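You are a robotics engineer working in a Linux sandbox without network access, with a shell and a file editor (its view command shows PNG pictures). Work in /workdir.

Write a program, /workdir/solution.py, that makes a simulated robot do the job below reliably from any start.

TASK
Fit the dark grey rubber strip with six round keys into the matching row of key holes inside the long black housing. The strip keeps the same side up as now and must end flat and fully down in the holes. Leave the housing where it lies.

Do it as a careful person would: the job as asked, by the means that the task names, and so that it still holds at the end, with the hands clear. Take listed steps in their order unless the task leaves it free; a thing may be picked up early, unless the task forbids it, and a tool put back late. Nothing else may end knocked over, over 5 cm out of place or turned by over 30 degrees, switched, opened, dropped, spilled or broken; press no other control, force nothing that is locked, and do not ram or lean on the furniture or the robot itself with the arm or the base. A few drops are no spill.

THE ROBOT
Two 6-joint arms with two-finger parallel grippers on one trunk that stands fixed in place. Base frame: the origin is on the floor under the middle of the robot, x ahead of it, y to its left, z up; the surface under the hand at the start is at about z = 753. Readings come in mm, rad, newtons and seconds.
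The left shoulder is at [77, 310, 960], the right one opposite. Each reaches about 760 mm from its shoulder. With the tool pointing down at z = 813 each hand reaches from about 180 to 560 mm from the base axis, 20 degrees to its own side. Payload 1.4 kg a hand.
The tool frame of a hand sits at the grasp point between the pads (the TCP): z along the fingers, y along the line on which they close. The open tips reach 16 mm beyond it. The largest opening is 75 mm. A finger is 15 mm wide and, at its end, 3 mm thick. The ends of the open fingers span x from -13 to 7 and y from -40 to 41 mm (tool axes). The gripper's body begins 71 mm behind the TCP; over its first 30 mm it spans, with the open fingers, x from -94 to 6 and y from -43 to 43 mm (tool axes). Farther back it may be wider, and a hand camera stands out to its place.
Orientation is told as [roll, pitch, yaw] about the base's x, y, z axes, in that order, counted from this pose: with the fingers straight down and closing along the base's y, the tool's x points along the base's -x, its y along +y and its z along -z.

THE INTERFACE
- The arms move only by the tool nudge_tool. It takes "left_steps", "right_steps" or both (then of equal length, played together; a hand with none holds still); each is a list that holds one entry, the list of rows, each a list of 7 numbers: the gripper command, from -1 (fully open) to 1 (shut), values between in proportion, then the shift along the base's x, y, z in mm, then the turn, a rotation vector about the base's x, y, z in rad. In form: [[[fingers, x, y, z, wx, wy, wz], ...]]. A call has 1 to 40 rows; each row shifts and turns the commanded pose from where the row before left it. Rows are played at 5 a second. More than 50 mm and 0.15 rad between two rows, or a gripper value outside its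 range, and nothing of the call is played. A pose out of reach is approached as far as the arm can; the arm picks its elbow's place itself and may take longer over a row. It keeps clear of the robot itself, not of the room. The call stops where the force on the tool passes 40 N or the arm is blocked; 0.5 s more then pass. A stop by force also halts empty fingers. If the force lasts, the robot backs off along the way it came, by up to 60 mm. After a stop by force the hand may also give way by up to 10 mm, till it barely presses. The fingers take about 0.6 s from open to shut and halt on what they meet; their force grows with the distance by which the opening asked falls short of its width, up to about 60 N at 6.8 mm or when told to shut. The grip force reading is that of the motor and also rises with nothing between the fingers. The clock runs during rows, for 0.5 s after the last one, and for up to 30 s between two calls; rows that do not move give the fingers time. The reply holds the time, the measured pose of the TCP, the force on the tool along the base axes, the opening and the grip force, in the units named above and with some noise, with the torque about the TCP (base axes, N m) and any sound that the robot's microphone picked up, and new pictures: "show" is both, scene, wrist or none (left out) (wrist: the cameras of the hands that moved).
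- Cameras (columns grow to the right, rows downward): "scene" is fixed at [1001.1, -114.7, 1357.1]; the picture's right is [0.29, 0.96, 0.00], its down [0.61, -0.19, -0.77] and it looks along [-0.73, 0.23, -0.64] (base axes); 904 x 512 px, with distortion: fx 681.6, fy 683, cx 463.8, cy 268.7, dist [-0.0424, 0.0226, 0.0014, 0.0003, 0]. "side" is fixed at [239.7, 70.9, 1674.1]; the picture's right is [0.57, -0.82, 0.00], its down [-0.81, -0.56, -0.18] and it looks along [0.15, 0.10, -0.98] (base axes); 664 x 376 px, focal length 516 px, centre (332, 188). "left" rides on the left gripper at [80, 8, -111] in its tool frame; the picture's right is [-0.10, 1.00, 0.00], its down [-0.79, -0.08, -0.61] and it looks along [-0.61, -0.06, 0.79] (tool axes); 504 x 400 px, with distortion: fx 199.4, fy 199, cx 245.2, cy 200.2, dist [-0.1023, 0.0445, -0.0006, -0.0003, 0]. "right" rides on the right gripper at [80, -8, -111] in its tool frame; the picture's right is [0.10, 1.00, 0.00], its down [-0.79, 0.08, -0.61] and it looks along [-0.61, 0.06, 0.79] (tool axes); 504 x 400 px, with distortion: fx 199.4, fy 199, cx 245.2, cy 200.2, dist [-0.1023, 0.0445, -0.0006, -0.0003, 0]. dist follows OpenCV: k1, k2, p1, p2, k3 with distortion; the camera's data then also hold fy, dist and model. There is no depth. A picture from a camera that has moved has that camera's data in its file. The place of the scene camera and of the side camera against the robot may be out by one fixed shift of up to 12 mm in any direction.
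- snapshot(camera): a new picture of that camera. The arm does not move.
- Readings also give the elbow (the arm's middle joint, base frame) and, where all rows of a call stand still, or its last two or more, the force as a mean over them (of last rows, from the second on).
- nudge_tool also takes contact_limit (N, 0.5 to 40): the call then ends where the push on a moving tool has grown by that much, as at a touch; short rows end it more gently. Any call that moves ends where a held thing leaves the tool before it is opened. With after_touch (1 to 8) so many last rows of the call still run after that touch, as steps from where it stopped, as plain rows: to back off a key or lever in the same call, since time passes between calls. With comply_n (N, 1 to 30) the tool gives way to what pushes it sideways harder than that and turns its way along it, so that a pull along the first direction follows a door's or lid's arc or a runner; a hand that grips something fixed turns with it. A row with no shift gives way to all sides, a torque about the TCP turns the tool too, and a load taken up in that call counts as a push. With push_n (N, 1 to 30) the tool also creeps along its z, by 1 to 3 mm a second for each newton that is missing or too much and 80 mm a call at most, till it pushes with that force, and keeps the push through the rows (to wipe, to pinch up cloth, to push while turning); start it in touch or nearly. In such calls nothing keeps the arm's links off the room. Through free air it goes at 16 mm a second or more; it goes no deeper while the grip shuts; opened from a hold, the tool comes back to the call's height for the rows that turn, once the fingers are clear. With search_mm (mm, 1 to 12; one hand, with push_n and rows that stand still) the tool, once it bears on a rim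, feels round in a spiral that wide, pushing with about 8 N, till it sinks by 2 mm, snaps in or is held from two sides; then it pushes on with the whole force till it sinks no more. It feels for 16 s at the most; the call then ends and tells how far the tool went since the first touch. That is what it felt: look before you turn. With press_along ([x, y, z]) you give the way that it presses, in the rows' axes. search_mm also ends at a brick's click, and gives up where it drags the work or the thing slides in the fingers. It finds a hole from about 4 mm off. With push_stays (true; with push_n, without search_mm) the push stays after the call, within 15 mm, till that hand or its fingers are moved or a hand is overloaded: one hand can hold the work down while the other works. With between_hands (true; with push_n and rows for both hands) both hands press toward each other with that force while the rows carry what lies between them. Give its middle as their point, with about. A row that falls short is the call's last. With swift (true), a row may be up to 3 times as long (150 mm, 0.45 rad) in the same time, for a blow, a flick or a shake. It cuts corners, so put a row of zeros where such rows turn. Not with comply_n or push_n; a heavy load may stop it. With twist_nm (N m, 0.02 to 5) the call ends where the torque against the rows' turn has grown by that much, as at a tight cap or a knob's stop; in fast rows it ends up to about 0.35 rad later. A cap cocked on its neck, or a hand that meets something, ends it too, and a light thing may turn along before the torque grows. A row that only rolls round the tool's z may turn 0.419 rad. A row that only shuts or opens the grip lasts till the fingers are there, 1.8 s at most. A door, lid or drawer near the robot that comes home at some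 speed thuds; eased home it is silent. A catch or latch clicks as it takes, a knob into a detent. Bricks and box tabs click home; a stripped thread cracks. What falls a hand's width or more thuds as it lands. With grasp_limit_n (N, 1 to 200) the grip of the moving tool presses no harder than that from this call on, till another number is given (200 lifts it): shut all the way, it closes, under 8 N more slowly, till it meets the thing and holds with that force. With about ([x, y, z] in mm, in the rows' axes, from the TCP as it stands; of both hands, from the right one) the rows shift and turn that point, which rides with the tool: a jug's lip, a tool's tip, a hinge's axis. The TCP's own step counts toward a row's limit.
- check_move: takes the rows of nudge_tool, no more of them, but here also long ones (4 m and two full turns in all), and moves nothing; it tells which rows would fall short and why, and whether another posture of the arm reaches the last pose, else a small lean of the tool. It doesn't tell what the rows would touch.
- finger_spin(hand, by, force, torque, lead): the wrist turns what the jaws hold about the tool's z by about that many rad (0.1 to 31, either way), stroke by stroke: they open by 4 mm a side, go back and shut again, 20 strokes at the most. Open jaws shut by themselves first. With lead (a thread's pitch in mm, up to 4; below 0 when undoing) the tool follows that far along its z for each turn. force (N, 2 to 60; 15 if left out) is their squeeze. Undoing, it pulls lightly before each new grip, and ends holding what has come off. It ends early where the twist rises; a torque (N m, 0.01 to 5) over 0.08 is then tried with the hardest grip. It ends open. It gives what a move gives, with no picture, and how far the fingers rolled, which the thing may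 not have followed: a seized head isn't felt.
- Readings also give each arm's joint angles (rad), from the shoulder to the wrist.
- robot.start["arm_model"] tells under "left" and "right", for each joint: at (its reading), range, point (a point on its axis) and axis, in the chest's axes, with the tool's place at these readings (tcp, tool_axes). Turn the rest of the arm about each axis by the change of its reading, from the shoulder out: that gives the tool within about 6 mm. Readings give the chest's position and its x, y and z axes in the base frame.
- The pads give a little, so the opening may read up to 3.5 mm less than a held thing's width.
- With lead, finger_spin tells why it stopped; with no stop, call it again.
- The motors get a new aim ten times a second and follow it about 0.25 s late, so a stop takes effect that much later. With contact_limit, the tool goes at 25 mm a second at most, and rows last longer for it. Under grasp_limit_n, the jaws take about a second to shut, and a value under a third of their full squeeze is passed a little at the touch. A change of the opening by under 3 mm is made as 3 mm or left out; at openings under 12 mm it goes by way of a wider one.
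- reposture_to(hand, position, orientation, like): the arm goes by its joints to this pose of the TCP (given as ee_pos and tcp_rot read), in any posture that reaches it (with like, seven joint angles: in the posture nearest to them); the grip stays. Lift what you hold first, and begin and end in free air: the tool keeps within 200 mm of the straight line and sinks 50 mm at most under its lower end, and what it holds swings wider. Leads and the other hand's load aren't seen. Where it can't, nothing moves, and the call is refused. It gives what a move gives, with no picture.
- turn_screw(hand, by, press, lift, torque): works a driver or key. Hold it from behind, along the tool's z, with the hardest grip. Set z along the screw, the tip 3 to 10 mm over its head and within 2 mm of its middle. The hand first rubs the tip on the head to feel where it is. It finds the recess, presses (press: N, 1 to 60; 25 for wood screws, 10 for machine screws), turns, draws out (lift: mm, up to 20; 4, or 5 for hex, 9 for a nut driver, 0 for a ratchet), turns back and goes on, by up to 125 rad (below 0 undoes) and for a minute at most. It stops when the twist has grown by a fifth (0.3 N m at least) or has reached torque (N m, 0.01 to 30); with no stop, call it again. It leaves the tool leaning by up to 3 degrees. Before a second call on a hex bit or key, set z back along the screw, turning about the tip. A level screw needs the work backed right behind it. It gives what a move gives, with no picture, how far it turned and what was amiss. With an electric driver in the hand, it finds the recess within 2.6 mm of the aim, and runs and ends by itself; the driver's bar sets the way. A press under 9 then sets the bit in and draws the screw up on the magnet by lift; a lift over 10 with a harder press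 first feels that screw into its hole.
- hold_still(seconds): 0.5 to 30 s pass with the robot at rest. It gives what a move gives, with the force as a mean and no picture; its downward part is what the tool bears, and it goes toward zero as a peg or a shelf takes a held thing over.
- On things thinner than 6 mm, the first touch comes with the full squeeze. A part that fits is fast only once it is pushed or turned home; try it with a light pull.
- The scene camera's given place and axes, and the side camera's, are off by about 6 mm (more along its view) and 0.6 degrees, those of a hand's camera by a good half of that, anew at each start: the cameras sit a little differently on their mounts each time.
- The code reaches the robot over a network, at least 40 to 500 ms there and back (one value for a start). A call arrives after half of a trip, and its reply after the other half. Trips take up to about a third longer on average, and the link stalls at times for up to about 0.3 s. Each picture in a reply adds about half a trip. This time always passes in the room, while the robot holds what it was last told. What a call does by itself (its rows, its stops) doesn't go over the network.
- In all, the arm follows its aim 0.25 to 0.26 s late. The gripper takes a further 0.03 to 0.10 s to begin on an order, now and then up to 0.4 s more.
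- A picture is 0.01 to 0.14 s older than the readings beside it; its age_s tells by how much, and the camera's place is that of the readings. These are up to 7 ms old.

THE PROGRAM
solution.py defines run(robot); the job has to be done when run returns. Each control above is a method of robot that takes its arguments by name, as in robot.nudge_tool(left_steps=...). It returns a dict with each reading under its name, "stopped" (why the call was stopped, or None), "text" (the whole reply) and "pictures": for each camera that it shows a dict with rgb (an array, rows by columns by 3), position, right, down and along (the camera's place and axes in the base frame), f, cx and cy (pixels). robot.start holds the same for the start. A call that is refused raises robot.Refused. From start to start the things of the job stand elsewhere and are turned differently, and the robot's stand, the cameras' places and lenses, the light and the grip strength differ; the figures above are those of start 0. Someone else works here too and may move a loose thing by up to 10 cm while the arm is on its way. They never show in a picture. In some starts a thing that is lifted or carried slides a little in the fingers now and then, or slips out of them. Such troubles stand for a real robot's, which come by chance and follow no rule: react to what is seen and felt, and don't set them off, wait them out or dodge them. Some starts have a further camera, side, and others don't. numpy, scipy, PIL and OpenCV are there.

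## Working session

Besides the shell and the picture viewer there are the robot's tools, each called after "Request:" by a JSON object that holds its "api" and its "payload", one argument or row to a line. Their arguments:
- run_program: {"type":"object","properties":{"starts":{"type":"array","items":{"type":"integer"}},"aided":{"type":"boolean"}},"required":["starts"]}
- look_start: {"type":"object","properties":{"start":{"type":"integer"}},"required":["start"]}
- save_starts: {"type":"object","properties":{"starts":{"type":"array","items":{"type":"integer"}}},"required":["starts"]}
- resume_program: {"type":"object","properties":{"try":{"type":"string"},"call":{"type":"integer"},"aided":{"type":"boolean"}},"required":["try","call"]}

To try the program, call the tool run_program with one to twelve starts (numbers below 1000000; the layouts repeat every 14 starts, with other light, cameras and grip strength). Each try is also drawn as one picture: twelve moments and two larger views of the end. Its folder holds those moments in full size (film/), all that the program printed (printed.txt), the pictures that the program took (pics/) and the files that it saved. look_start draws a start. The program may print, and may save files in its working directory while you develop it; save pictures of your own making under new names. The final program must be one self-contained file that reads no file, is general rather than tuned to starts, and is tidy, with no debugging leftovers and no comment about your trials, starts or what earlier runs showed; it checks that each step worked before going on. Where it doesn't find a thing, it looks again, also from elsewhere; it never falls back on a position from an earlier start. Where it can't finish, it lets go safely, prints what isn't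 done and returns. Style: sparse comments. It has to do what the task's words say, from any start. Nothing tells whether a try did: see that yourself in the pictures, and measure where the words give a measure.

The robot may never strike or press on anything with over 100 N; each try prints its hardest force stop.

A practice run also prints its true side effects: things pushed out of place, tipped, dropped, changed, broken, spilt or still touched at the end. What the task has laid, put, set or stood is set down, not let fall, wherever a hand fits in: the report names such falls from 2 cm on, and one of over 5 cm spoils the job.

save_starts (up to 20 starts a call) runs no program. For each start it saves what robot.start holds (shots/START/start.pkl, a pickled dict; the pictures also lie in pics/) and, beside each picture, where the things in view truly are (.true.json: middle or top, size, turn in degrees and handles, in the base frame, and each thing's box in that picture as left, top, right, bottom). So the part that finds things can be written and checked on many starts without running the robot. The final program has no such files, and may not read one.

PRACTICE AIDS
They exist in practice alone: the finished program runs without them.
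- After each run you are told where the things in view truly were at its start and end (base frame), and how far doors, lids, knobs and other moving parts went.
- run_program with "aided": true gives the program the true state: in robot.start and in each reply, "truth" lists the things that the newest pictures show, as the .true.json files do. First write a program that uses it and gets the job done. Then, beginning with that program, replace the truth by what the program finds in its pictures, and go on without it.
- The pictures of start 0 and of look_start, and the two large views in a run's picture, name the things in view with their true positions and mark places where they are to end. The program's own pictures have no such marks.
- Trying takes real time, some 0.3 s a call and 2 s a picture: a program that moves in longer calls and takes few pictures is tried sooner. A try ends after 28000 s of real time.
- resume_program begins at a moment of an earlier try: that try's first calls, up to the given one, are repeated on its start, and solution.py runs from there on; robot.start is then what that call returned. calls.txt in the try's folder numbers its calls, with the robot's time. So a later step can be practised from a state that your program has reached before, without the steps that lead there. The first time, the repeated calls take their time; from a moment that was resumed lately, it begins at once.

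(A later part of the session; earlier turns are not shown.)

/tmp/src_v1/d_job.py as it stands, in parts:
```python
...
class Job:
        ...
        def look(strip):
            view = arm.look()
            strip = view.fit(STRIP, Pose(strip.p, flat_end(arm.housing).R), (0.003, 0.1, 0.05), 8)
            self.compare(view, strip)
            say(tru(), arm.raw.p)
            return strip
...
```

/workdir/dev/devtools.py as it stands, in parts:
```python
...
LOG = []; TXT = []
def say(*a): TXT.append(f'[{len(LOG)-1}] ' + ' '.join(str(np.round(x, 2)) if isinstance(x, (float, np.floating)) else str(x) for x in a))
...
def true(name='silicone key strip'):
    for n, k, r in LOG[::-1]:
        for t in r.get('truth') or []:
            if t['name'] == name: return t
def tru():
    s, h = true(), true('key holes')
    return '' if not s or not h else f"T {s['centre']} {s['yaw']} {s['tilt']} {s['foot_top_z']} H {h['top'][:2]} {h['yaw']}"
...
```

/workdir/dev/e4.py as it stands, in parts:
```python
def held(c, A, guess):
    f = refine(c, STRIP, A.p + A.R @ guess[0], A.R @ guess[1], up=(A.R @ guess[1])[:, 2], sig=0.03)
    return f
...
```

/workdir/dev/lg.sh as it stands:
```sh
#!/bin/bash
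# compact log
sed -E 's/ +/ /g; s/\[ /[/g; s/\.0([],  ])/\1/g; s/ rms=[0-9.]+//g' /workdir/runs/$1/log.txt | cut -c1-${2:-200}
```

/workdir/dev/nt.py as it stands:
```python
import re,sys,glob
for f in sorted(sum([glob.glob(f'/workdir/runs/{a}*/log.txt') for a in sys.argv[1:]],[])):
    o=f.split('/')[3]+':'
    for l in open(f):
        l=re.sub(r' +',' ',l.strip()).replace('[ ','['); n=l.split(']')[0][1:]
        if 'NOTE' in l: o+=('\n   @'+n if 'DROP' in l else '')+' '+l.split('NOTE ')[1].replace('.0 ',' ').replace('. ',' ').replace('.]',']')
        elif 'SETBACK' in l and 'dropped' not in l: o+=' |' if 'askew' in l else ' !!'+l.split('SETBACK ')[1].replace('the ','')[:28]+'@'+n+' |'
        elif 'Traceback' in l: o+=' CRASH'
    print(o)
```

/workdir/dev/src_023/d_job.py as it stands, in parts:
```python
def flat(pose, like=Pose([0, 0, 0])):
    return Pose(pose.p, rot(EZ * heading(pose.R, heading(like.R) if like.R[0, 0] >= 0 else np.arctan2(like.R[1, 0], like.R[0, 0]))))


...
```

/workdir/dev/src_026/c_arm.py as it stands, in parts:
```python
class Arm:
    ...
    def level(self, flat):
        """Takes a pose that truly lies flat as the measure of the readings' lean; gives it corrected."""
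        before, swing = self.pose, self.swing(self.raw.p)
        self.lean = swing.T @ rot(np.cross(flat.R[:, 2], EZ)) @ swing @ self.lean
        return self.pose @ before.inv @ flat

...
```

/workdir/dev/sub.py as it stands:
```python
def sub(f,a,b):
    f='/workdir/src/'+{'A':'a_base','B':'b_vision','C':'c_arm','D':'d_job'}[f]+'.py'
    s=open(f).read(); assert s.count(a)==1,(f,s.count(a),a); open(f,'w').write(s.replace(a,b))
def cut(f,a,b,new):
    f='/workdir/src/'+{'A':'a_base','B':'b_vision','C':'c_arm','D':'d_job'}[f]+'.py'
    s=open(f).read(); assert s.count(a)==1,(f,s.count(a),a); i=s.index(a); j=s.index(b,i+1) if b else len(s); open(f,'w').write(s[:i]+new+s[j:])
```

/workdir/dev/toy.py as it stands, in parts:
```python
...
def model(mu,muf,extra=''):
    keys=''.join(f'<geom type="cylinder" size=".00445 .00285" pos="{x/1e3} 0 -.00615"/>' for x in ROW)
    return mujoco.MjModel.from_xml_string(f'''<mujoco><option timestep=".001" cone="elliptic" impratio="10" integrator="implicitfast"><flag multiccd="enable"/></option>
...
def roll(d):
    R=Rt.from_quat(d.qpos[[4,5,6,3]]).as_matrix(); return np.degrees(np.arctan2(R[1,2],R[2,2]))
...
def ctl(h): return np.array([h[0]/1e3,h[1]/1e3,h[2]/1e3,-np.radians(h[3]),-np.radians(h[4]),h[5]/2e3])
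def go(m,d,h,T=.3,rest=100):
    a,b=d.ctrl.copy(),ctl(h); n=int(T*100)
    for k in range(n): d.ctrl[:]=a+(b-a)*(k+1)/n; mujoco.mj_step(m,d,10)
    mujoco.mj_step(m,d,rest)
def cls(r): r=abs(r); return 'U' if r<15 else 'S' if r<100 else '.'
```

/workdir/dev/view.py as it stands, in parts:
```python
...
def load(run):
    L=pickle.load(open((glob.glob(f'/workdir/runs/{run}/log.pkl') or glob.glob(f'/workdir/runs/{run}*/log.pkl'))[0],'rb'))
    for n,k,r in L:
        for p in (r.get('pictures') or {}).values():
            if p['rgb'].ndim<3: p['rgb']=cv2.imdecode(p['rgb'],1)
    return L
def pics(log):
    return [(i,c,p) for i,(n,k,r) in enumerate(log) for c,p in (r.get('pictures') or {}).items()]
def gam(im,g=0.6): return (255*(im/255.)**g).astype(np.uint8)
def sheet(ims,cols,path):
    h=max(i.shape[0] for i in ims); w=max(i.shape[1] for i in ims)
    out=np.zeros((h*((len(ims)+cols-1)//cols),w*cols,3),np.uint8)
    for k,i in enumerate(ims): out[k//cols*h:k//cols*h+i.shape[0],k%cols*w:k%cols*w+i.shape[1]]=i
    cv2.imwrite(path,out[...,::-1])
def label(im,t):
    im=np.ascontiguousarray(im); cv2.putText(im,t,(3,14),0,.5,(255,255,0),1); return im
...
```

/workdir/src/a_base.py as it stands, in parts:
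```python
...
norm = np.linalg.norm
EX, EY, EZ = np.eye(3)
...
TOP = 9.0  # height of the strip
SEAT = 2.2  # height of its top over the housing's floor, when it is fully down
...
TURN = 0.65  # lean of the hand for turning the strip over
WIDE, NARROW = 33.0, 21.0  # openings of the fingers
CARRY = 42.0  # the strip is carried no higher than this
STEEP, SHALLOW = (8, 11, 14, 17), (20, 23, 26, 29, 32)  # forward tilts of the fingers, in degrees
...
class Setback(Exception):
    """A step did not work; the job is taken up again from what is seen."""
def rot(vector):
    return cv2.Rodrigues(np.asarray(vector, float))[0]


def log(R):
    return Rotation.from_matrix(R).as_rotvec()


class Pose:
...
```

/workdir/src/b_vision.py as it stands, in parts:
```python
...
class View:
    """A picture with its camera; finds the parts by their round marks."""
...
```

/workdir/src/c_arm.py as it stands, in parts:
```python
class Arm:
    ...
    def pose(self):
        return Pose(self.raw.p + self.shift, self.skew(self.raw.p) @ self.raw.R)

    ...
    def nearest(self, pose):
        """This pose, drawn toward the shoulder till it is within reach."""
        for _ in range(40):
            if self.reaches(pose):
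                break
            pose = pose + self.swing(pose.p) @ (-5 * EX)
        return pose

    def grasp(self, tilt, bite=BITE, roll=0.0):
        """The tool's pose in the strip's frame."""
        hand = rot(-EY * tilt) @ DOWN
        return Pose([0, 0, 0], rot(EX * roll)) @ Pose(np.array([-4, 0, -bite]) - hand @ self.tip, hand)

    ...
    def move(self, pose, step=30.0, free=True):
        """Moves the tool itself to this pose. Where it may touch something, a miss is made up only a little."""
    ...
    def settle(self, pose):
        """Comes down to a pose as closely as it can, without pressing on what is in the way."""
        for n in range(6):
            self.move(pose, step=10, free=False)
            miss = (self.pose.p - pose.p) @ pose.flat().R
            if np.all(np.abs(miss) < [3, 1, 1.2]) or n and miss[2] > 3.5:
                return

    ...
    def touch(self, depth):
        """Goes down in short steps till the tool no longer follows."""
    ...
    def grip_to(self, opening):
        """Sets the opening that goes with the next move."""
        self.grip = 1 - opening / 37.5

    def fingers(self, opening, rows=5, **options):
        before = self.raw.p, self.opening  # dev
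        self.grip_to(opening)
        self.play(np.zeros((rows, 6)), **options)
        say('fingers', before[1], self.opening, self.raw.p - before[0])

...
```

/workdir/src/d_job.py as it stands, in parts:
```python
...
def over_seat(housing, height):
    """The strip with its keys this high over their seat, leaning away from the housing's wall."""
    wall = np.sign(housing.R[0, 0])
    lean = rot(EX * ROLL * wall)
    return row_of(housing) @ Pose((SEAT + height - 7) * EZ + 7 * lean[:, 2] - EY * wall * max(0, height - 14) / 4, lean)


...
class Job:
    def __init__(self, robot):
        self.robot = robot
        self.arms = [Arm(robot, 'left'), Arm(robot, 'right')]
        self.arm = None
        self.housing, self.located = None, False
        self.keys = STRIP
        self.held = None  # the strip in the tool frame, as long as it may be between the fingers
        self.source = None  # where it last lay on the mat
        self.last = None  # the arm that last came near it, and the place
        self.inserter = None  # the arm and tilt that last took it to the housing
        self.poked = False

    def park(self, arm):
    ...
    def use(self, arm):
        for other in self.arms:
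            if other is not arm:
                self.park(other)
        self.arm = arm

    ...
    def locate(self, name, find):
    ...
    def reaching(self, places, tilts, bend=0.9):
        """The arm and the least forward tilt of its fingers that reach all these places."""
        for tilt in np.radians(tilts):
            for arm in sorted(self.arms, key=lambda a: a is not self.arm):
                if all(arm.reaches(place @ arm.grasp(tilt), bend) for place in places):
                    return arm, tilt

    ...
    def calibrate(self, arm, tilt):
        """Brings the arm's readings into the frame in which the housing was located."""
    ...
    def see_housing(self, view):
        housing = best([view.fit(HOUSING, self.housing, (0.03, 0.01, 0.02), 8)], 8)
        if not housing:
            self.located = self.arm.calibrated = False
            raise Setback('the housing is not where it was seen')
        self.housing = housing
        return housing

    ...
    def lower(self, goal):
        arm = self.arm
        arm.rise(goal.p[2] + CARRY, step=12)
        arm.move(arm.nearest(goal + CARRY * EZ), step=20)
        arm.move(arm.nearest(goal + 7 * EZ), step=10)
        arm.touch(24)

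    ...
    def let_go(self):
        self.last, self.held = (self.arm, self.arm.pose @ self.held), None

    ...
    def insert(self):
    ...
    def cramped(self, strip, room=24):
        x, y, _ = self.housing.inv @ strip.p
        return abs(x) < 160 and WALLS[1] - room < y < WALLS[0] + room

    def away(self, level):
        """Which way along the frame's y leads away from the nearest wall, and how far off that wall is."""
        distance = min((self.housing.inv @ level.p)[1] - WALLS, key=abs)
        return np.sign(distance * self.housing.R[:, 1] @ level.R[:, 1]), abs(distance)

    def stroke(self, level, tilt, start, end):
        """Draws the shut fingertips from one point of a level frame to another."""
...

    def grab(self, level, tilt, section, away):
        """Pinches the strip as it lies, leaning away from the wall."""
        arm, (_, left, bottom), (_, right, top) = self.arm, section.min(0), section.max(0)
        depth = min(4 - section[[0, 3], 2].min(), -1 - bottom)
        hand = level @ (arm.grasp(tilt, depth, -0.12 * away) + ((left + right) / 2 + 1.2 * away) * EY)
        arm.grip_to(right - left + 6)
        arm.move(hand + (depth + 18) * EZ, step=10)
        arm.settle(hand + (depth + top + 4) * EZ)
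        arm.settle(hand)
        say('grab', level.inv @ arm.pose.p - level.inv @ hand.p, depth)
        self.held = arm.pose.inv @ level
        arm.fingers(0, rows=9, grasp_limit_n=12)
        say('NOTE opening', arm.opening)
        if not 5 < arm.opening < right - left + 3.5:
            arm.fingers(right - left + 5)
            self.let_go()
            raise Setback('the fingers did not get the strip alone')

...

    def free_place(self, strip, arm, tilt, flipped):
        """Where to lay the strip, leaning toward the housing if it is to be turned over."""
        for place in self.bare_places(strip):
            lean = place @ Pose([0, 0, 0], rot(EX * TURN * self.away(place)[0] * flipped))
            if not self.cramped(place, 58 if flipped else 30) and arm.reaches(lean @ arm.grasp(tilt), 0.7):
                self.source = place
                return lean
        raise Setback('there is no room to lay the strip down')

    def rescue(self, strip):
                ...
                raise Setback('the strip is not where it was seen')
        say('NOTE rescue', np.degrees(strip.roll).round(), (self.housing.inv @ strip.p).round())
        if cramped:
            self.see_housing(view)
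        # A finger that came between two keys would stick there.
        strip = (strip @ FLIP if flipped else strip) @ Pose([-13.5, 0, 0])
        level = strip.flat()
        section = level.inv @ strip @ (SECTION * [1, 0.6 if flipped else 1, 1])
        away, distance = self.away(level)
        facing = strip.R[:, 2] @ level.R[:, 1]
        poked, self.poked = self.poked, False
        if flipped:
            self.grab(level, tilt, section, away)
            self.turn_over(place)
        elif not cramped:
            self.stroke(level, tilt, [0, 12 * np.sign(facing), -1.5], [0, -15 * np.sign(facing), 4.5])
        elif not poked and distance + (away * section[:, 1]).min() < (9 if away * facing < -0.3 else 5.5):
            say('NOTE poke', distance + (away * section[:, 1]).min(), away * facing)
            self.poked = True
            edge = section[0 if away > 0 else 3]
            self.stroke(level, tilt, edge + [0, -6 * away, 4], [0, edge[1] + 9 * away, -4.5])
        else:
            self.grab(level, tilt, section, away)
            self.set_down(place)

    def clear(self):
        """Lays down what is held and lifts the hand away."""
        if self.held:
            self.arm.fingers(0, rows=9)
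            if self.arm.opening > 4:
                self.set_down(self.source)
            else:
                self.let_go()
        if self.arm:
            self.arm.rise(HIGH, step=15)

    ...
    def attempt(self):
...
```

```bash
cd /workdir; cat > dev/tr.py <<'E'
import sys; sys.path.insert(0,'/workdir/dev')
from view import *
from scipy.spatial.transform import Rotation as Rt
L=load(sys.argv[1]); a,b=map(int,sys.argv[2:4])
for i in range(a,min(b,len(L))):
    n,k,r=L[i]; s='left' if 'left_steps' in k else 'right'
    t=[t for t in (r.get('truth') or []) if 'silicone' in t['name']]; h=[t for t in (r.get('truth') or []) if 'key holes' in t['name']]
    if n!='nudge_tool': continue
    print(i,s[0],r[s+'_ee_pos'],np.degrees(r[s+'_tcp_rot']).round().astype(int),r[s+'_opening'],t and f"{np.int_(t[0]['centre'])} t{t[0]['tilt']} y{t[0]['yaw']:.0f}",h and np.int_(h[0]['top'][:2]), 'pic' if r.get('pictures') else '')
E
python dev/tr.py 034_start63 36 47; echo; python dev/tr.py 034_start63 118 146
```

```text
034_start63: !!right arm was stopped@44 | rescue 180 [20 49 -10] opening 7.6 -> [11 73 2] t180 y0 | rescue 180 [13 73 -10] opening 12.0 -> [15 74 2] t180 y-1 | rescue 180 [17 74 -11] opening 8.0 -> [13 75 2] t180 y0 | rescue 180 [15 74 -10] opening 7.6 -> [12 75 2] t180 y1 | rescue 180 [15 74 -10] opening 8.0 -> [11 74 2] t180 y-1 | rescue -180 [13 74 -10] opening 7.8 -> [12 76 2] t180 y0 | rescue 180 [13 76 -10] opening 7.4 -> [11 74 2] t180 y3 |
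36 r [480.4, -14.0, 776.9] [  0 -12  36] 21.1 [478 -11 757] t0 y-142 [420 -88] 
37 r [480.4, -14.0, 776.9] [  0 -12  36] 21.1 [478 -11 757] t0 y-142 [420 -88] pic
38 r [480.6, -13.5, 775.5] [  0 -12  36] 21.1 [478 -11 757] t0 y-142 [420 -88] 
39 r [480.6, -13.4, 775.7] [  0 -12  36] 21.1 [478 -11 757] t0 y-142 [420 -88] pic
40 r [479.0, -14.4, 775.4] [  0 -12  36] 15.0 [478 -11 757] t0 y-142 [420 -88] 
41 r [479.0, -14.4, 775.4] [  0 -12  36] 15.0 [478 -11 757] t0 y-142 [420 -88] pic
42 r [480.6, -14.1, 814.5] [  0 -12  36] 15.0 [479 -10 796] t0 y-142 [420 -88] 
43 r [480.6, -14.0, 814.7] [  0 -12  36] 15.0 [479  -9 796] t0 y-142 [420 -88] pic
44 r [441.6, -71.9, 816.8] [  3 -12  10] 0.0 [437 -36 757] t180 y-167 [420 -88] 
45 r [441.6, -72.0, 816.9] [  3 -12  10] 0.0 [437 -36 757] t180 y-167 [420 -88] 
46 r [441.7, -72.2, 860.8] [  4 -13  10] 0.0 [437 -36 757] t180 y-167 [420 -88] 

034_start63: !!right arm was stopped@44 | rescue 180 [20 49 -10] opening 7.6 -> [11 73 2] t180 y0 | rescue 180 [13 73 -10] opening 12.0 -> [15 74 2] t180 y-1 | rescue 180 [17 74 -11] opening 8.0 -> [13 75 2] t180 y0 | rescue 180 [15 74 -10] opening 7.6 -> [12 75 2] t180 y1 | rescue 180 [15 74 -10] opening 8.0 -> [11 74 2] t180 y-1 | rescue -180 [13 74 -10] opening 7.8 -> [12 76 2] t180 y0 | rescue 180 [13 76 -10] opening 7.4 -> [11 74 2] t180 y3 |
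118 r [421.5, -28.0, 778.5] [ 30 -10  -8] 7.4 [434 -18 768] t143 y179 [420 -88] 
119 r [420.7, -28.6, 776.7] [ 30 -10  -8] 7.4 [433 -18 767] t143 y179 [420 -88] 
120 r [421.0, -28.5, 774.2] [ 30 -10  -8] 7.4 [434 -18 764] t143 y179 [420 -88] 
121 r [420.9, -28.3, 772.3] [ 30 -10  -8] 7.4 [434 -18 762] t143 y179 [420 -88] 
122 r [420.9, -28.2, 772.1] [ 30 -10  -8] 7.4 [434 -18 762] t143 y179 [420 -88] 
123 r [421.0, -28.0, 771.6] [ 30 -10  -8] 7.4 [434 -18 761] t143 y179 [420 -88] 
124 r [421.1, -27.9, 771.6] [ 30 -10  -8] 7.4 [434 -17 761] t143 y179 [420 -88] 
125 r [421.0, -27.7, 771.2] [ 30 -10  -8] 7.4 [434 -17 761] t143 y179 [420 -88] 
126 r [421.2, -26.2, 768.3] [ 30 -10  -8] 12.7 [434 -16 760] t156 y179 [420 -88] 
127 r [422.8, -31.4, 770.7] [ 32 -10  -8] 12.5 [434 -19 761] t140 y179 [420 -88] 
128 r [422.9, -37.8, 772.1] [ 33 -10  -8] 12.5 [434 -23 762] t115 y179 [420 -88] 
129 r [424.6, -49.4, 789.6] [ 33 -10  -8] 12.5 [435 -14 757] t180 y179 [420 -88] 
130 r [424.6, -49.5, 789.7] [ 33 -10  -8] 12.5 [435 -14 757] t180 y179 [420 -88] pic
131 r [425.1, -49.7, 858.7] [ 33 -10  -8] 12.5 [435 -14 757] t180 y179 [420 -88] 
132 r [419.4, -92.2, 822.7] [ -1 -12  -1] 33.4 [435 -14 757] t180 y179 [420 -88] 
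133 r [419.3, -92.0, 822.7] [ -1 -12  -1] 33.4 [435 -14 757] t180 y179 [420 -88] pic
134 r [419.2, -92.2, 859.9] [ -1 -12  -1] 33.4 [435 -14 757] t180 y179 [420 -88] 
135 r [418.1, 21.0, 850.4] [ -1 -13   0] 66.5 [435 -14 757] t180 y179 [420 -88] 
136 r [418.0, 21.4, 850.7] [ -1 -13   0] 66.5 [435 -14 757] t180 y179 [420 -88] pic
137 r [422.5, -56.6, 852.4] [ -1 -13  -1] 66.5 [435 -14 757] t180 y179 [420 -88] 
138 r [422.6, -56.9, 852.3] [ -1 -13  -1] 66.5 [435 -14 757] t180 y179 [420 -88] pic
139 r [421.6, -58.1, 856.5] [ -1 -12  -1] 66.5 [435 -14 757] t180 y179 [420 -88] 
140 r [272.5, -414.3, 972.5] [ 1  2 -1] 66.5 [435 -14 757] t180 y179 [420 -88] 
143 r [436.3, -19.3, 839.5] [ -1 -12  -2] 66.5 [435 -14 757] t180 y179 [420 -88] 
144 r [436.2, -19.1, 839.4] [ -1 -12  -2] 66.5 [435 -14 757] t180 y179 [420 -88] pic
145 r [435.6, -19.2, 799.9] [ -1 -12  -2] 66.5 [435 -14 757] t180 y179 [420 -88] 
```

```bash
cd /workdir; mv dev/nt.py dev/notes.py; rm -rf dev/__pycache__; cat > dev/slips.py <<'E'
import sys; sys.path.insert(0,'/workdir/dev')
import pickle,glob,numpy as np
for f in sorted(glob.glob('/workdir/runs/0[123]*/log.pkl')):
    L=pickle.load(open(f,'rb')); prev=None
    for i,(n,k,r) in enumerate(L):
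        if n!='nudge_tool': continue
        s='left' if 'left_steps' in k else 'right'
        g=k[s+'_steps'][0][-1][0]; o=r[s+'_opening']
        if prev and prev[0]==s and prev[1]>0.99 and g>0.99 and 12<prev[2]<18 and o<3:
            t=[t for t in (r.get('truth') or []) if 'silicone' in t['name']]; h=[t for t in (r.get('truth') or []) if 'key holes' in t['name']]
            if t and h:
                a=np.radians(h[0]['yaw']); d=np.array(t[0]['centre'])-h[0]['top']
                print(f.split('/')[3],i,np.int_([d[0]*np.cos(a)+d[1]*np.sin(a),-d[0]*np.sin(a)+d[1]*np.cos(a),d[2]]),t[0]['tilt'],(t[0]['yaw']-h[0]['yaw']+90)%180-90)
            else: print(f.split('/')[3],i)
        prev=s,g,o
E
python dev/slips.py; ls -d runs/0[123]* | wc -l
```

```text
024_start5 153 [-64  63   2] 0 -2.0
025_start24 53 [-31  63   2] 0 0.0
026_start37 44 [-1 -3 11] 4 0.0
028_start49 82 [-1 29  4] 35 8.0
029_start49 73 [ 3 -8 13] 22 0.0
029_start53 387 [-1 -3 10] 39 0.0
030_start27 86 [-3  0 11] 0 0.0
030_start27 100 [-2  0 11] 0 0.0
030_start29 95 [-1 -3  9] 33 0.0
030_start29 123 [-1 -2  9] 32 0.0
030_start30 49 [-2 -2 11] 0 1.0
030_start30 63 [-2 -2 11] 0 1.0
030_start30 77 [-3 -1 11] 0 1.0
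030_start37 112 [0 0 9] 28 0.0
030_start37 126 [0 0 9] 28 0.0
030_start39 62 [ 1 -2  9] 31 0.0
030_start39 76 [ 1 -2  9] 30 0.0
030_start39 90 [ 1 -2  9] 27 0.0
031_start63 52 [ 5 43  2] 180 3.0
032_start67 39 [-51  61   2] 0 20.0
032_start67 125 [ 3 -4 11] 0 0.0
033_start64 113 [-2 52  2] 0 0.0
033_start64 151 [-1 33  2] 0 -2.0
034_start60 198 [16 54  5] 63 0.0
034_start63 44 [17 52  2] 180 13.0
034_start71 321 [ -4 -46  17] 130 0.0
117
```

```bash
cd /workdir; python dev/tr.py 034_start64 236 256; dev/lg.sh 034_start64 150 | grep -E "stroke|grab" | head -8; python - <<'E'
import sys; sys.path.insert(0,'/workdir/dev')
from view import *
L=load('034_start64')
ims=[]
for i,c,p in pics(L):
    if 225<i<240: print(i,c)
    if i in (229,230,231,232,233,234,235,236,237,238) and c in('right','left'): ims.append(label(cv2.resize(gam(p['rgb'])[0:260,100:400],None,fx=1.6,fy=1.6,interpolation=cv2.INTER_CUBIC),f'{i}'))
sheet(ims[:3],3,'/tmp/v.png')
print([t for t in L[0][2]['truth'] if t['name'] in ('panel housing','key holes','silicone key strip')])
E
```

```text
236 r [417.1, -23.4, 782.5] [ -8 -13  11] 21.0 [436 -23 757] t0 y9 [432 -48] 
237 r [417.6, -24.0, 777.4] [ -7 -14  11] 21.0 [436 -23 757] t0 y9 [432 -47] 
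238 r [417.4, -22.4, 776.3] [ -8 -14  11] 21.0 [436 -23 757] t0 y9 [432 -47] 
239 r [417.3, -21.9, 776.0] [ -7 -14  11] 17.4 [436 -23 757] t1 y9 [433 -47] 
240 r [417.1, -23.1, 815.5] [ -8 -13  11] 17.4 [435 -24 796] t2 y9 [431 -47] 
241 r [416.9, 6.8, 816.0] [ -7 -13  10] 17.4 [436   6 797] t2 y9 [432 -17] 
242 r [417.2, 7.4, 783.9] [ -7 -14  10] 17.4 [436   7 765] t2 y9 [432 -17] 
243 r [417.2, 7.5, 782.1] [ -7 -14  10] 17.4 [436   7 763] t2 y9 [432 -17] 
244 r [417.4, 7.7, 779.8] [ -7 -14  10] 17.4 [436   7 761] t2 y9 [432 -16] 
245 r [417.3, 8.0, 778.3] [ -7 -14  10] 17.4 [436   7 759] t2 y9 [433 -16] 
246 r [417.4, 8.0, 777.0] [ -7 -14  10] 17.4 [436   7 758] t2 y9 [433 -16] 
247 r [417.3, 8.1, 776.8] [ -7 -14  10] 17.4 [436   7 758] t2 y9 [433 -16] 
248 r [417.3, 8.2, 776.5] [ -7 -14  10] 17.4 [436   7 758] t2 y9 [433 -16] 
249 r [417.5, 7.8, 776.3] [ -7 -14  10] 17.4 [436   7 757] t2 y9 [433 -16] 
250 r [417.6, 7.8, 776.2] [ -7 -14  10] 17.4 [436   7 757] t2 y9 [433 -16] 
251 r [417.9, 8.9, 776.8] [ -7 -14  10] 33.4 [436   7 757] t0 y9 [433 -17] 
252 r [419.1, 7.9, 869.8] [ -7 -14  10] 33.4 [436   7 757] t0 y9 [433 -18] 
253 r [419.2, 8.0, 870.8] [ -7 -14  10] 33.4 [436   7 757] t0 y9 [433 -18] pic
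254 r [430.6, -51.5, 825.9] [-1 -8  8] 33.4 [436   7 757] t0 y9 [433 -18] 
255 r [430.5, -51.6, 825.9] [-1 -8  8] 33.4 [436   7 757] t0 y9 [433 -18] pic
[133] grab [-1.45 -0.09 -0. ] 4.0
[238] grab [-0.54 0.4 0.87] 4.0
[282] stroke [0. 5.75 1.87] [1.98 6.73 2.38]
[283] stroke [0. 9.5 -0.25] [0.55 9.67 0.58]
[284] stroke [0. 13.25 -2.38] [0.5 13.32 -1.82]
[285] stroke [0. 17. -4.5] [-0.27 17.61 -3.73]
[310] grab [-0.93 0.22 -0.22] 4.0
[353] stroke [-0. 5.75 1.88] [0.73 5.11 2.33]
228 side
229 scene
231 right
233 right
[{'name': 'silicone key strip', 'centre': [471.0, 68.0, 757.0], 'size': [131.0, 16.0, 9.0], 'yaw': 28.0, 'tilt': 0, 'foot_top_z': [753.0, 762.0]}, {'name': 'key holes', 'top': [433.0, -50.0, 755.0], 'size': [133.0, 18.0], 'yaw': 9.0}, {'name': 'panel housing', 'centre': [436.0, -71.0, 768.0], 'size': [264.0, 70.0, 30.0], 'yaw': 9.0, 'tilt': 0, 'foot_top_z': [753.0, 783.0]}]
```

View /tmp/v.png

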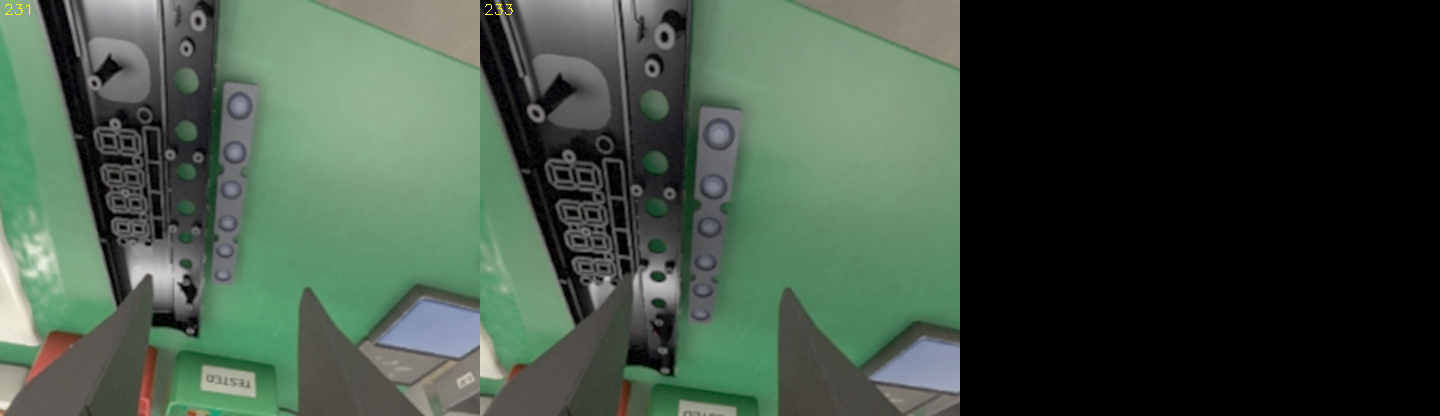

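```bash
cd /workdir; python dev/tr.py 034_start67 228 241; echo; python dev/tr.py 034_start69 325 336; echo;  python dev/tr.py 034_start71 306 324
```

```text
228 l [417.4, 14.8, 821.3] [ -4 -15  -2] 66.0 [420   9 764] t32 y0 [420  12] pic
229 l [405.8, -1.1, 807.5] [  3 -15  -3] 42.0 [420   9 764] t32 y0 [420  12] 
230 l [406.4, -1.4, 799.1] [  3 -16  -3] 27.0 [420   9 764] t32 y0 [420  12] 
231 l [405.0, -1.2, 797.0] [  3 -16  -3] 21.0 [420   9 764] t32 y0 [420  12] 
232 l [405.5, -0.6, 785.5] [  3 -15  -3] 20.8 [420   9 764] t32 y0 [420  12] 
233 l [404.6, -2.1, 785.7] [  3 -15  -4] 20.8 [420   9 764] t32 y0 [420  12] 
234 l [406.0, 0.1, 785.7] [  4 -15  -4] 4.6 [420  13 763] t56 y0 [420  11] 
235 l [406.4, -0.8, 784.8] [  4 -15  -4] 19.0 [420  11 763] t28 y0 [420  12] 
236 l [406.4, -0.8, 784.8] [  4 -15  -4] 19.0 [420  11 763] t28 y0 [420  12] pic
237 l [406.4, -0.2, 856.6] [  4 -15  -4] 19.2 [419  11 833] t27 y-1 [419  12] 
238 l [406.0, -0.3, 857.6] [  4 -15  -4] 19.2 [419  11 834] t27 y-1 [419  12] 
239 l [422.2, 3.2, 830.6] [-4 -9 -2] 33.2 [411  12 769] t1 y-3 [416  34] 
240 l [422.3, 3.0, 830.8] [ -4 -10  -2] 33.2 [411  12 769] t0 y-3 [416  34] pic

325 l [387.7, -22.6, 793.3] [ -7 -16   1] 21.4 [406 -15 763] t26 y-177 [405 -16] 
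326 l [387.3, -24.4, 795.0] [ -7 -17   1] 21.4 [406 -15 763] t26 y-177 [405 -16] 
327 l [389.3, -23.9, 796.2] [ -7 -17   1] 21.4 [406 -15 763] t26 y-177 [405 -16] 
328 l [390.6, -28.0, 787.4] [ -8 -17   2] 21.4 [406 -16 763] t28 y-177 [405 -16] 
329 l [391.6, -27.5, 784.9] [ -8 -17   2] 21.6 [406 -16 763] t31 y-177 [405 -16] 
330 l [391.9, -27.4, 784.9] [ -8 -17   2] 20.5 [406 -16 763] t32 y-177 [405 -16] 
331 l [391.9, -27.3, 785.0] [ -8 -17   2] 20.4 [406 -16 763] t32 y-177 [406 -16] 
332 l [392.0, -27.3, 785.0] [ -8 -17   2] 20.4 [406 -16 763] t32 y-177 [406 -16] pic
333 l [394.7, -25.9, 863.9] [ -8 -17   2] 21.6 [399  -6 765] t34 y-178 [399  -9] 
334 l [403.8, -25.3, 823.5] [  1 -10   0] 32.6 [399  -6 765] t34 y-178 [399  -9] 
335 l [403.8, -25.3, 823.6] [  0 -10   0] 32.6 [399  -6 765] t34 y-178 [399  -9] pic

306 r [440.5, -102.3, 855.6] [ -2 -14  -9] 66.4 [448 -63 772] t27 y-15 [ 432 -107] 
307 r [439.1, -103.1, 854.4] [ -2 -14  -9] 66.4 [448 -63 772] t27 y-15 [ 432 -107] pic
308 r [439.1, -103.2, 854.4] [ -2 -14  -9] 66.4 [448 -63 772] t27 y-15 [ 432 -107] pic
309 r [440.0, -103.4, 862.9] [ -2 -13  -9] 66.4 [448 -63 772] t27 y-15 [ 432 -107] 
310 r [257.3, -417.5, 978.5] [-1  1  7] 66.4 [448 -63 772] t27 y-15 [ 432 -107] 
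313 r [445.2, -75.4, 867.3] [ -1 -13  -7] 66.4 [448 -63 772] t27 y-15 [ 432 -107] 
314 r [445.2, -75.3, 867.5] [ -1 -13  -7] 66.4 [448 -63 772] t27 y-15 [ 432 -107] pic
315 r [446.7, -77.9, 824.9] [ -2 -13  -8] 66.4 [448 -63 772] t27 y-15 [ 432 -107] 
316 r [446.6, -77.9, 824.9] [ -2 -13  -8] 66.4 [448 -63 772] t27 y-15 [ 432 -107] pic
317 r [434.7, -64.3, 814.9] [  5 -13 -10] 27.3 [448 -63 772] t27 y-15 [ 432 -107] 
318 r [435.8, -64.9, 801.9] [  5 -13 -10] 21.5 [448 -63 772] t27 y-15 [ 432 -107] 
319 r [435.5, -65.3, 786.8] [  5 -14 -10] 21.5 [448 -63 772] t27 y-15 [ 432 -107] 
320 r [436.1, -63.9, 787.0] [  6 -14 -10] 15.1 [448 -63 772] t28 y-15 [ 433 -106] 
321 r [436.4, -63.9, 813.1] [  5 -14 -10] 0.0 [446 -65 772] t130 y-16 [ 429 -108] 
322 r [436.4, -63.9, 813.1] [  5 -14 -10] 0.0 [446 -65 772] t130 y-16 [ 429 -108] pic
323 r [436.4, -63.9, 813.1] [  5 -14 -10] 0.0 [446 -65 772] t130 y-16 [ 429 -108] 
```

```bash
cd /workdir; cat > dev/x10.py <<'E'

def run(robot):
    job = Job(robot)
    job.housing, job.located = job.locate('housing', View.find_housing), True
    arm, tilt = job.reaching([job.housing.flat()], STEEP)
    job.calibrate(arm, tilt)
    H = job.housing.flat(job.housing.yaw); level = H.flat(); s = np.sign(H.R[:,0] @ level.R[:,0])
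    arm.grip_to(0)
    for y in (30, 14, 7, -8, -13, -18, -30, -48, -56, -70):
        P = Pose(H @ [-4 * s, y, 0], level.R) @ arm.grasp(tilt, 0)
        arm.move(P + 30 * EZ); job.see_housing(arm.look())
        H = job.housing.flat(job.housing.yaw)
        P = Pose(H @ [-4 * s, y, 0], level.R) @ arm.grasp(tilt, 0)
        arm.move(P + 22 * EZ, step=8)
        arm.touch(40)
        say('NOTE', y, (H.inv @ arm.pose @ arm.tip).round(1), '\n')
        arm.move(arm.pose + 35 * EZ)
E
dev/mk.sh src/d_job.py dev/x10.py
```

```text
(no output)
```

Request:
{"api": "run_program", "payload": {
  "starts": [60],
  "aided": true
}}

```text
start 60: the program ran to its end; ended at 238 s after 236 calls; force stops 0; side effects: none; picture: runs/035_start60/film.png
truly, at the start (base frame, mm): silicone key strip middle [462.0, 70.0, 757.0], turned 150.0 degrees; key holes top [414.0, -43.0, 755.0], turned -14.0 degrees; inspection stamp middle [350.0, 185.0, 792.0], turned 0.0 degrees; ink pad middle [485.0, 192.0, 761.0], turned -90.0 degrees; panel housing middle [409.0, -63.0, 768.0], turned -14.0 degrees; lot card middle [316.0, -250.0, 761.0], turned -90.0 degrees; key strip tray middle [440.0, -250.0, 771.0], turned -92.0 degrees; tester mains plug middle [645.0, 238.0, 819.0], turned 0.0 degrees; circuit board middle [364.0, -407.0, 793.0], turned -135.0 degrees; green tested bin middle [650.0, 20.0, 783.0], turned -91.0 degrees; circuit board middle [411.0, -396.0, 765.0], turned -149.0 degrees; circuit board middle [379.0, -399.0, 766.0], turned -105.0 degrees; circuit board middle [423.0, -404.0, 784.0], turned -115.0 degrees; circuit board middle [366.0, -426.0, 783.0], turned -93.0 degrees; circuit board middle [446.0, -401.0, 772.0], turned 94.0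 degrees; circuit board middle [651.0, 20.0, 762.0], turned -3.0 degrees
truly, at the end (base frame, mm): silicone key strip middle [462.0, 70.0, 757.0], turned 150.0 degrees; key holes top [412.0, -45.0, 755.0], turned -13.0 degrees; panel housing middle [407.0, -66.0, 768.0], turned -13.0 degrees; key strip tray middle [440.0, -250.0, 771.0], turned -92.0 degrees; lot card middle [316.0, -250.0, 761.0], turned -90.0 degrees; red reject bin middle [650.0, -105.0, 783.0], turned -89.0 degrees; circuit board middle [649.0, -106.0, 762.0], turned 3.0 degrees; circuit board middle [411.0, -396.0, 765.0], turned -149.0 degrees; green tested bin middle [650.0, 20.0, 783.0], turned -91.0 degrees; circuit board middle [446.0, -401.0, 772.0], turned 94.0 degrees; inspection stamp middle [350.0, 185.0, 792.0], turned 0.0 degrees; circuit board middle [379.0, -399.0, 766.0], turned -105.0 degrees; circuit board middle [651.0, 20.0, 762.0], turned -3.0 degrees; circuit board middle [423.0, -404.0, 784.0], turned -115.0 degrees; circuit board middle [364.0, -407.0, 793.0], turned -135.0 degrees; circuit board middle [499.0, -396.0, 771.0], turned -84.0 degrees
truly, parts that move: tester lid turns from 0 (shut) to 100 (open) degrees: -0 at the start, -0 to -0 on the way, -0 at the end
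```

```bash
cd /workdir; grep -E "NOTE|Error" runs/035*/log.txt
```

```text
[34] NOTE 30 [ -6.3  33.1 -14.5] 
[62] NOTE 14 [ -4.6  16.4 -15. ] 
[89] NOTE 7 [-2.4 13.4 -1.5] 
[111] NOTE -8 [-8.8 -8.6 -6.8] 
[132] NOTE -13 [ -7.1 -14.3  -3.3] 
[153] NOTE -18 [ -7.5 -17.3  -3.3] 
[173] NOTE -30 [ -8.1 -30.   -3.1] 
[193] NOTE -48 [ -8.3 -47.5  -3.3] 
[209] NOTE -56 [ -8.8 -57.7   3.7] 
[235] NOTE -70 [ -8.5 -70.5 -14.7] 
```

```bash
cd /workdir/dev; cat > toy5.py <<'E'
from toy import *
import itertools, multiprocessing as mp
SEC=np.array([(side*y,z) for side in (1,-1) for y,z in ((8,0),(8,-3.3),(4.5,-9))])
def sec(r):
    r=np.radians(r); return SEC@np.array([[np.cos(r),-np.sin(r)],[np.sin(r),np.cos(r)]])
def one(a):
    (r0,gap,hw,mu,muf,ey,ez),(y0,z0,z1,ln)=a
    m=model(mu,muf,f'<geom type="box" size=".13 .00065 {hw/2e3}" pos="0 -.00065 {hw/2e3}"/>')
    S=sec(r0); y=gap-S[:,0].min(); z=-S[:,1].min()
    d=mujoco.MjData(m); d.qpos[:3]=[0,y/1e3,z/1e3]; d.qpos[3:7]=Rt.from_rotvec([-np.radians(r0),0,0]).as_quat()[[3,0,1,2]]
    h=[-17.5,30,50,0,14,0]; d.ctrl[:]=ctl(h); d.qpos[7:13]=d.ctrl; d.qpos[13]=0; mujoco.mj_step(m,d,300)
    r=roll(d); P=d.qpos[1:3]*1e3; S=sec(r)+P
    top=S[:,1].max()
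    ys=max(S[:,0].min()+y0,4.5)+ey
    go(m,d,[-17.5,ys,top+10,0,14,0]); go(m,d,[-17.5,ys,top+z0+ez,0,14,0])
    go(m,d,[-17.5,ys+ln,max(top+z1+ez,1),0,14,0],1.2); go(m,d,[-17.5,ys+ln,top+30,0,14,0],.6,300)
    r=roll(d); S=sec(r)+d.qpos[1:3]*1e3
    return (S[:,0].min()+(3 if abs(r)>120 else 0)>6.5), cls(r)
if __name__=='__main__':
    rng=np.random.default_rng(0)
    groups=[(0,(0,4)),(58,(0,3)),(-58,(0,3)),(180,(0,2))]
    cases=[[(r,rng.uniform(*g),rng.choice([13,18.4]),*[(1,1),(.7,1.),(1.2,1.2),(.6,1.5)][k%4],rng.normal()*1,rng.normal()*1) for k in range(24)] for r,g in groups]
    with mp.Pool() as p:
        for par in itertools.product((4,8),(-1.5,-3),(-4,-8),(18,26)):
            o=''
            for c in cases:
                res=p.map(one,[(x,par) for x in c]); o+=' | %2d ok %2d flip'%(sum(a for a,b in res),sum(b=='.' for a,b in res))
            print(par,o,flush=True)
E
nproc; time python toy5.py
```

```text
2
(4, -1.5, -4, 18)  | 23 ok  0 flip | 24 ok 24 flip | 23 ok  0 flip | 19 ok 24 flip
(4, -1.5, -4, 26)  | 23 ok  0 flip | 24 ok 24 flip | 22 ok  0 flip | 17 ok 21 flip
(4, -1.5, -8, 18)  | 23 ok  0 flip | 24 ok 24 flip | 23 ok  0 flip | 23 ok 24 flip
(4, -1.5, -8, 26)  | 23 ok  0 flip | 24 ok 24 flip | 23 ok  0 flip | 21 ok 18 flip
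(4, -3, -4, 18)  | 23 ok  0 flip | 24 ok 24 flip | 23 ok  0 flip | 21 ok 24 flip
(4, -3, -4, 26)  | 23 ok  0 flip | 24 ok 24 flip | 23 ok  0 flip | 23 ok 19 flip
(4, -3, -8, 18)  | 23 ok  0 flip | 24 ok 24 flip | 22 ok  0 flip | 24 ok 24 flip
(4, -3, -8, 26)  | 23 ok  0 flip | 24 ok 24 flip | 21 ok  0 flip | 24 ok 18 flip
(8, -1.5, -4, 18)  | 24 ok  0 flip | 17 ok 17 flip | 20 ok  0 flip | 12 ok 24 flip
(8, -1.5, -4, 26)  | 24 ok  0 flip | 17 ok 17 flip | 18 ok  0 flip | 15 ok 21 flip
(8, -1.5, -8, 18)  | 24 ok  0 flip | 16 ok 16 flip | 20 ok  0 flip | 18 ok 23 flip
(8, -1.5, -8, 26)  | 24 ok  0 flip | 17 ok 17 flip | 20 ok  0 flip | 17 ok 19 flip
(8, -3, -4, 18)  | 24 ok  0 flip | 17 ok 17 flip | 20 ok  0 flip | 12 ok 24 flip
(8, -3, -4, 26)  | 24 ok  0 flip | 17 ok 17 flip | 20 ok  0 flip | 17 ok 19 flip
(8, -3, -8, 18)  | 24 ok  0 flip | 15 ok 15 flip | 18 ok  0 flip | 21 ok 23 flip
(8, -3, -8, 26)  | 24 ok  0 flip | 17 ok 17 flip | 19 ok  0 flip | 18 ok 18 flip
real	1m6.251s
user	1m43.419s
sys	0m0.722s
```

```bash
cd /workdir/dev; python - <<'E'
from sub import *
cut('D',"    def grab(self, level","    def free_place(",'''    def grab(self, level, tilt, section, away, limit):
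        """Pinches the strip as it lies, leaning away from the wall and reaching no deeper than the limit."""
        arm, (_, left, bottom), (_, right, top) = self.arm, section.min(0), section.max(0)
        depth = min(3.6 - section[[0, 3], 2].min(), -1 - bottom, limit)
        hand = level @ (arm.grasp(tilt, depth, -0.12 * away) + ((left + right) / 2 + 1.2 * away) * EY)
        arm.grip_to(right - left + 6)
        arm.move(hand + (depth + 18) * EZ, step=10)
        arm.settle(hand + (depth + top + 4) * EZ)
        arm.settle(hand)
        say('grab', level.inv @ arm.pose.p - level.inv @ hand.p, depth)
        self.held = arm.pose.inv @ level
        arm.fingers(0, rows=9, grasp_limit_n=12)
        say('NOTE opening', arm.opening)
        if not 1.5 < arm.opening < max(13, right - left + 0.3):
            arm.fingers(right - left + 5)
            self.let_go()
            self.missed = True
            raise Setback('the fingers did not get the strip alone')

    def turn_over(self, edgewise):
        """Stands the strip, held by a key, on its edge and pushes it over."""
        arm = self.arm
        self.lower(edgewise @ self.held.inv + 3 * EZ)
        start = arm.pose
        arm.fingers(arm.opening + 5)
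        self.let_go()
        for length in (7, 14, 21, 25):
            arm.move(start + (edgewise.R[:, 2] * [length, length, 0] / np.sin(TURN) - 2 * EZ), step=4, free=False)
            say('push', arm.pose.p - start.p, tru())
        arm.move(arm.pose + 20 * edgewise.R[:, 2], step=8)

''')
cut('D',"        away, distance = self.away(level)\n        facing","    def clear(self)",'''        away, distance = self.away(level)
        near, top = (away * section[:, 1]).min(), section[:, 2].max()
        _, y, height = self.housing.inv @ level.p
        inside, missed, self.missed = self.cramped(level, 0), self.missed, False
        if inside and abs(y) < 2.5 and height < 5.5:
            say('NOTE press')
            for x in (-32, 17, 66):
                self.stroke(level, tilt, [x, 0, 3], [x, 0, -5])
                arm.move(arm.pose + 20 * EZ, step=10)
        elif cramped and (missed or distance + near < 7.5 and not (inside and y > -20)):
            say('NOTE drag', distance + near)
            self.stroke(level, tilt, [0, away * (near + 4.5), top - 2], [0, away * (near + 24), top - 6.5])
        elif cramped or flipped:
            self.grab(level, tilt, section, away, height - 4.3 if inside else TOP)
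            (self.turn_over if flipped else self.set_down)(place)
        else:
            facing = np.sign(strip.R[:, 2] @ level.R[:, 1])
            self.stroke(level, tilt, [0, 12 * facing, -1.5], [0, -15 * facing, 4.5])

''')
sub('D',"        self.poked = False\n","        self.missed = False  # whether the last pinch at a fallen strip failed\n")
sub('D',"self.arm.opening > 4:","self.arm.opening > 1.5:")
E
cat > x11.py <<'E'

import random
_ins = Job.insert
def where():
    t, h = true(), true('key holes')
    if not t or not h: return ''
    H = Pose(h['top'], rot(EZ * np.radians(h['yaw'])))
    h0 = [x for x in LOG[0][2]['truth'] if x['name'] == 'key holes'][0]
    return '%s t%d y%d h%d' % ((H.inv @ t['centre']).round().astype(int), t['tilt'], (t['yaw'] - h['yaw'] + 90) % 180 - 90, norm(np.array(h['top']) - h0['top']))
def insert(self):
    self.drops = getattr(self, 'drops', 0) + 1
    if self.drops > 4: return _ins(self)
    arm = self.arm
    y = random.choice([random.uniform(10, 26), random.uniform(10, 26), random.uniform(-8, 8), random.uniform(-70, -50), random.uniform(-50, 0)])
    goal = over_seat(self.housing, CARRY - 3)
    goal = Pose(self.housing @ [random.uniform(-15, 15), y, SEAT + CARRY - 3], goal.R @ rot(EZ * random.uniform(-.1, .1))) @ self.held.inv
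    arm.move(arm.nearest(goal), step=20)
    arm.fingers(NARROW); arm.look()
    say('NOTE DROP', round(y), where())
    self.tries = 0
    raise Setback('dropped')
Job.insert = insert
_resc = Job.rescue
def rescue(self, strip):
    try: _resc(self, strip)
    finally:
        self.arm.look(); say('NOTE ->', where())
Job.rescue = rescue
def run(robot):
    job = Job(robot); job.tries = 0
    while job.tries < 7:
        job.tries += 1
        try:
            job.clear(); job.attempt(); say('NOTE SEATED'); break
        except (Setback, robot.Refused) as setback:
            say('SETBACK', setback)
    job.clear(); job.use(None)
E
cd ..; dev/mk.sh src/d_job.py dev/x11.py
```

```text
(no output)
```

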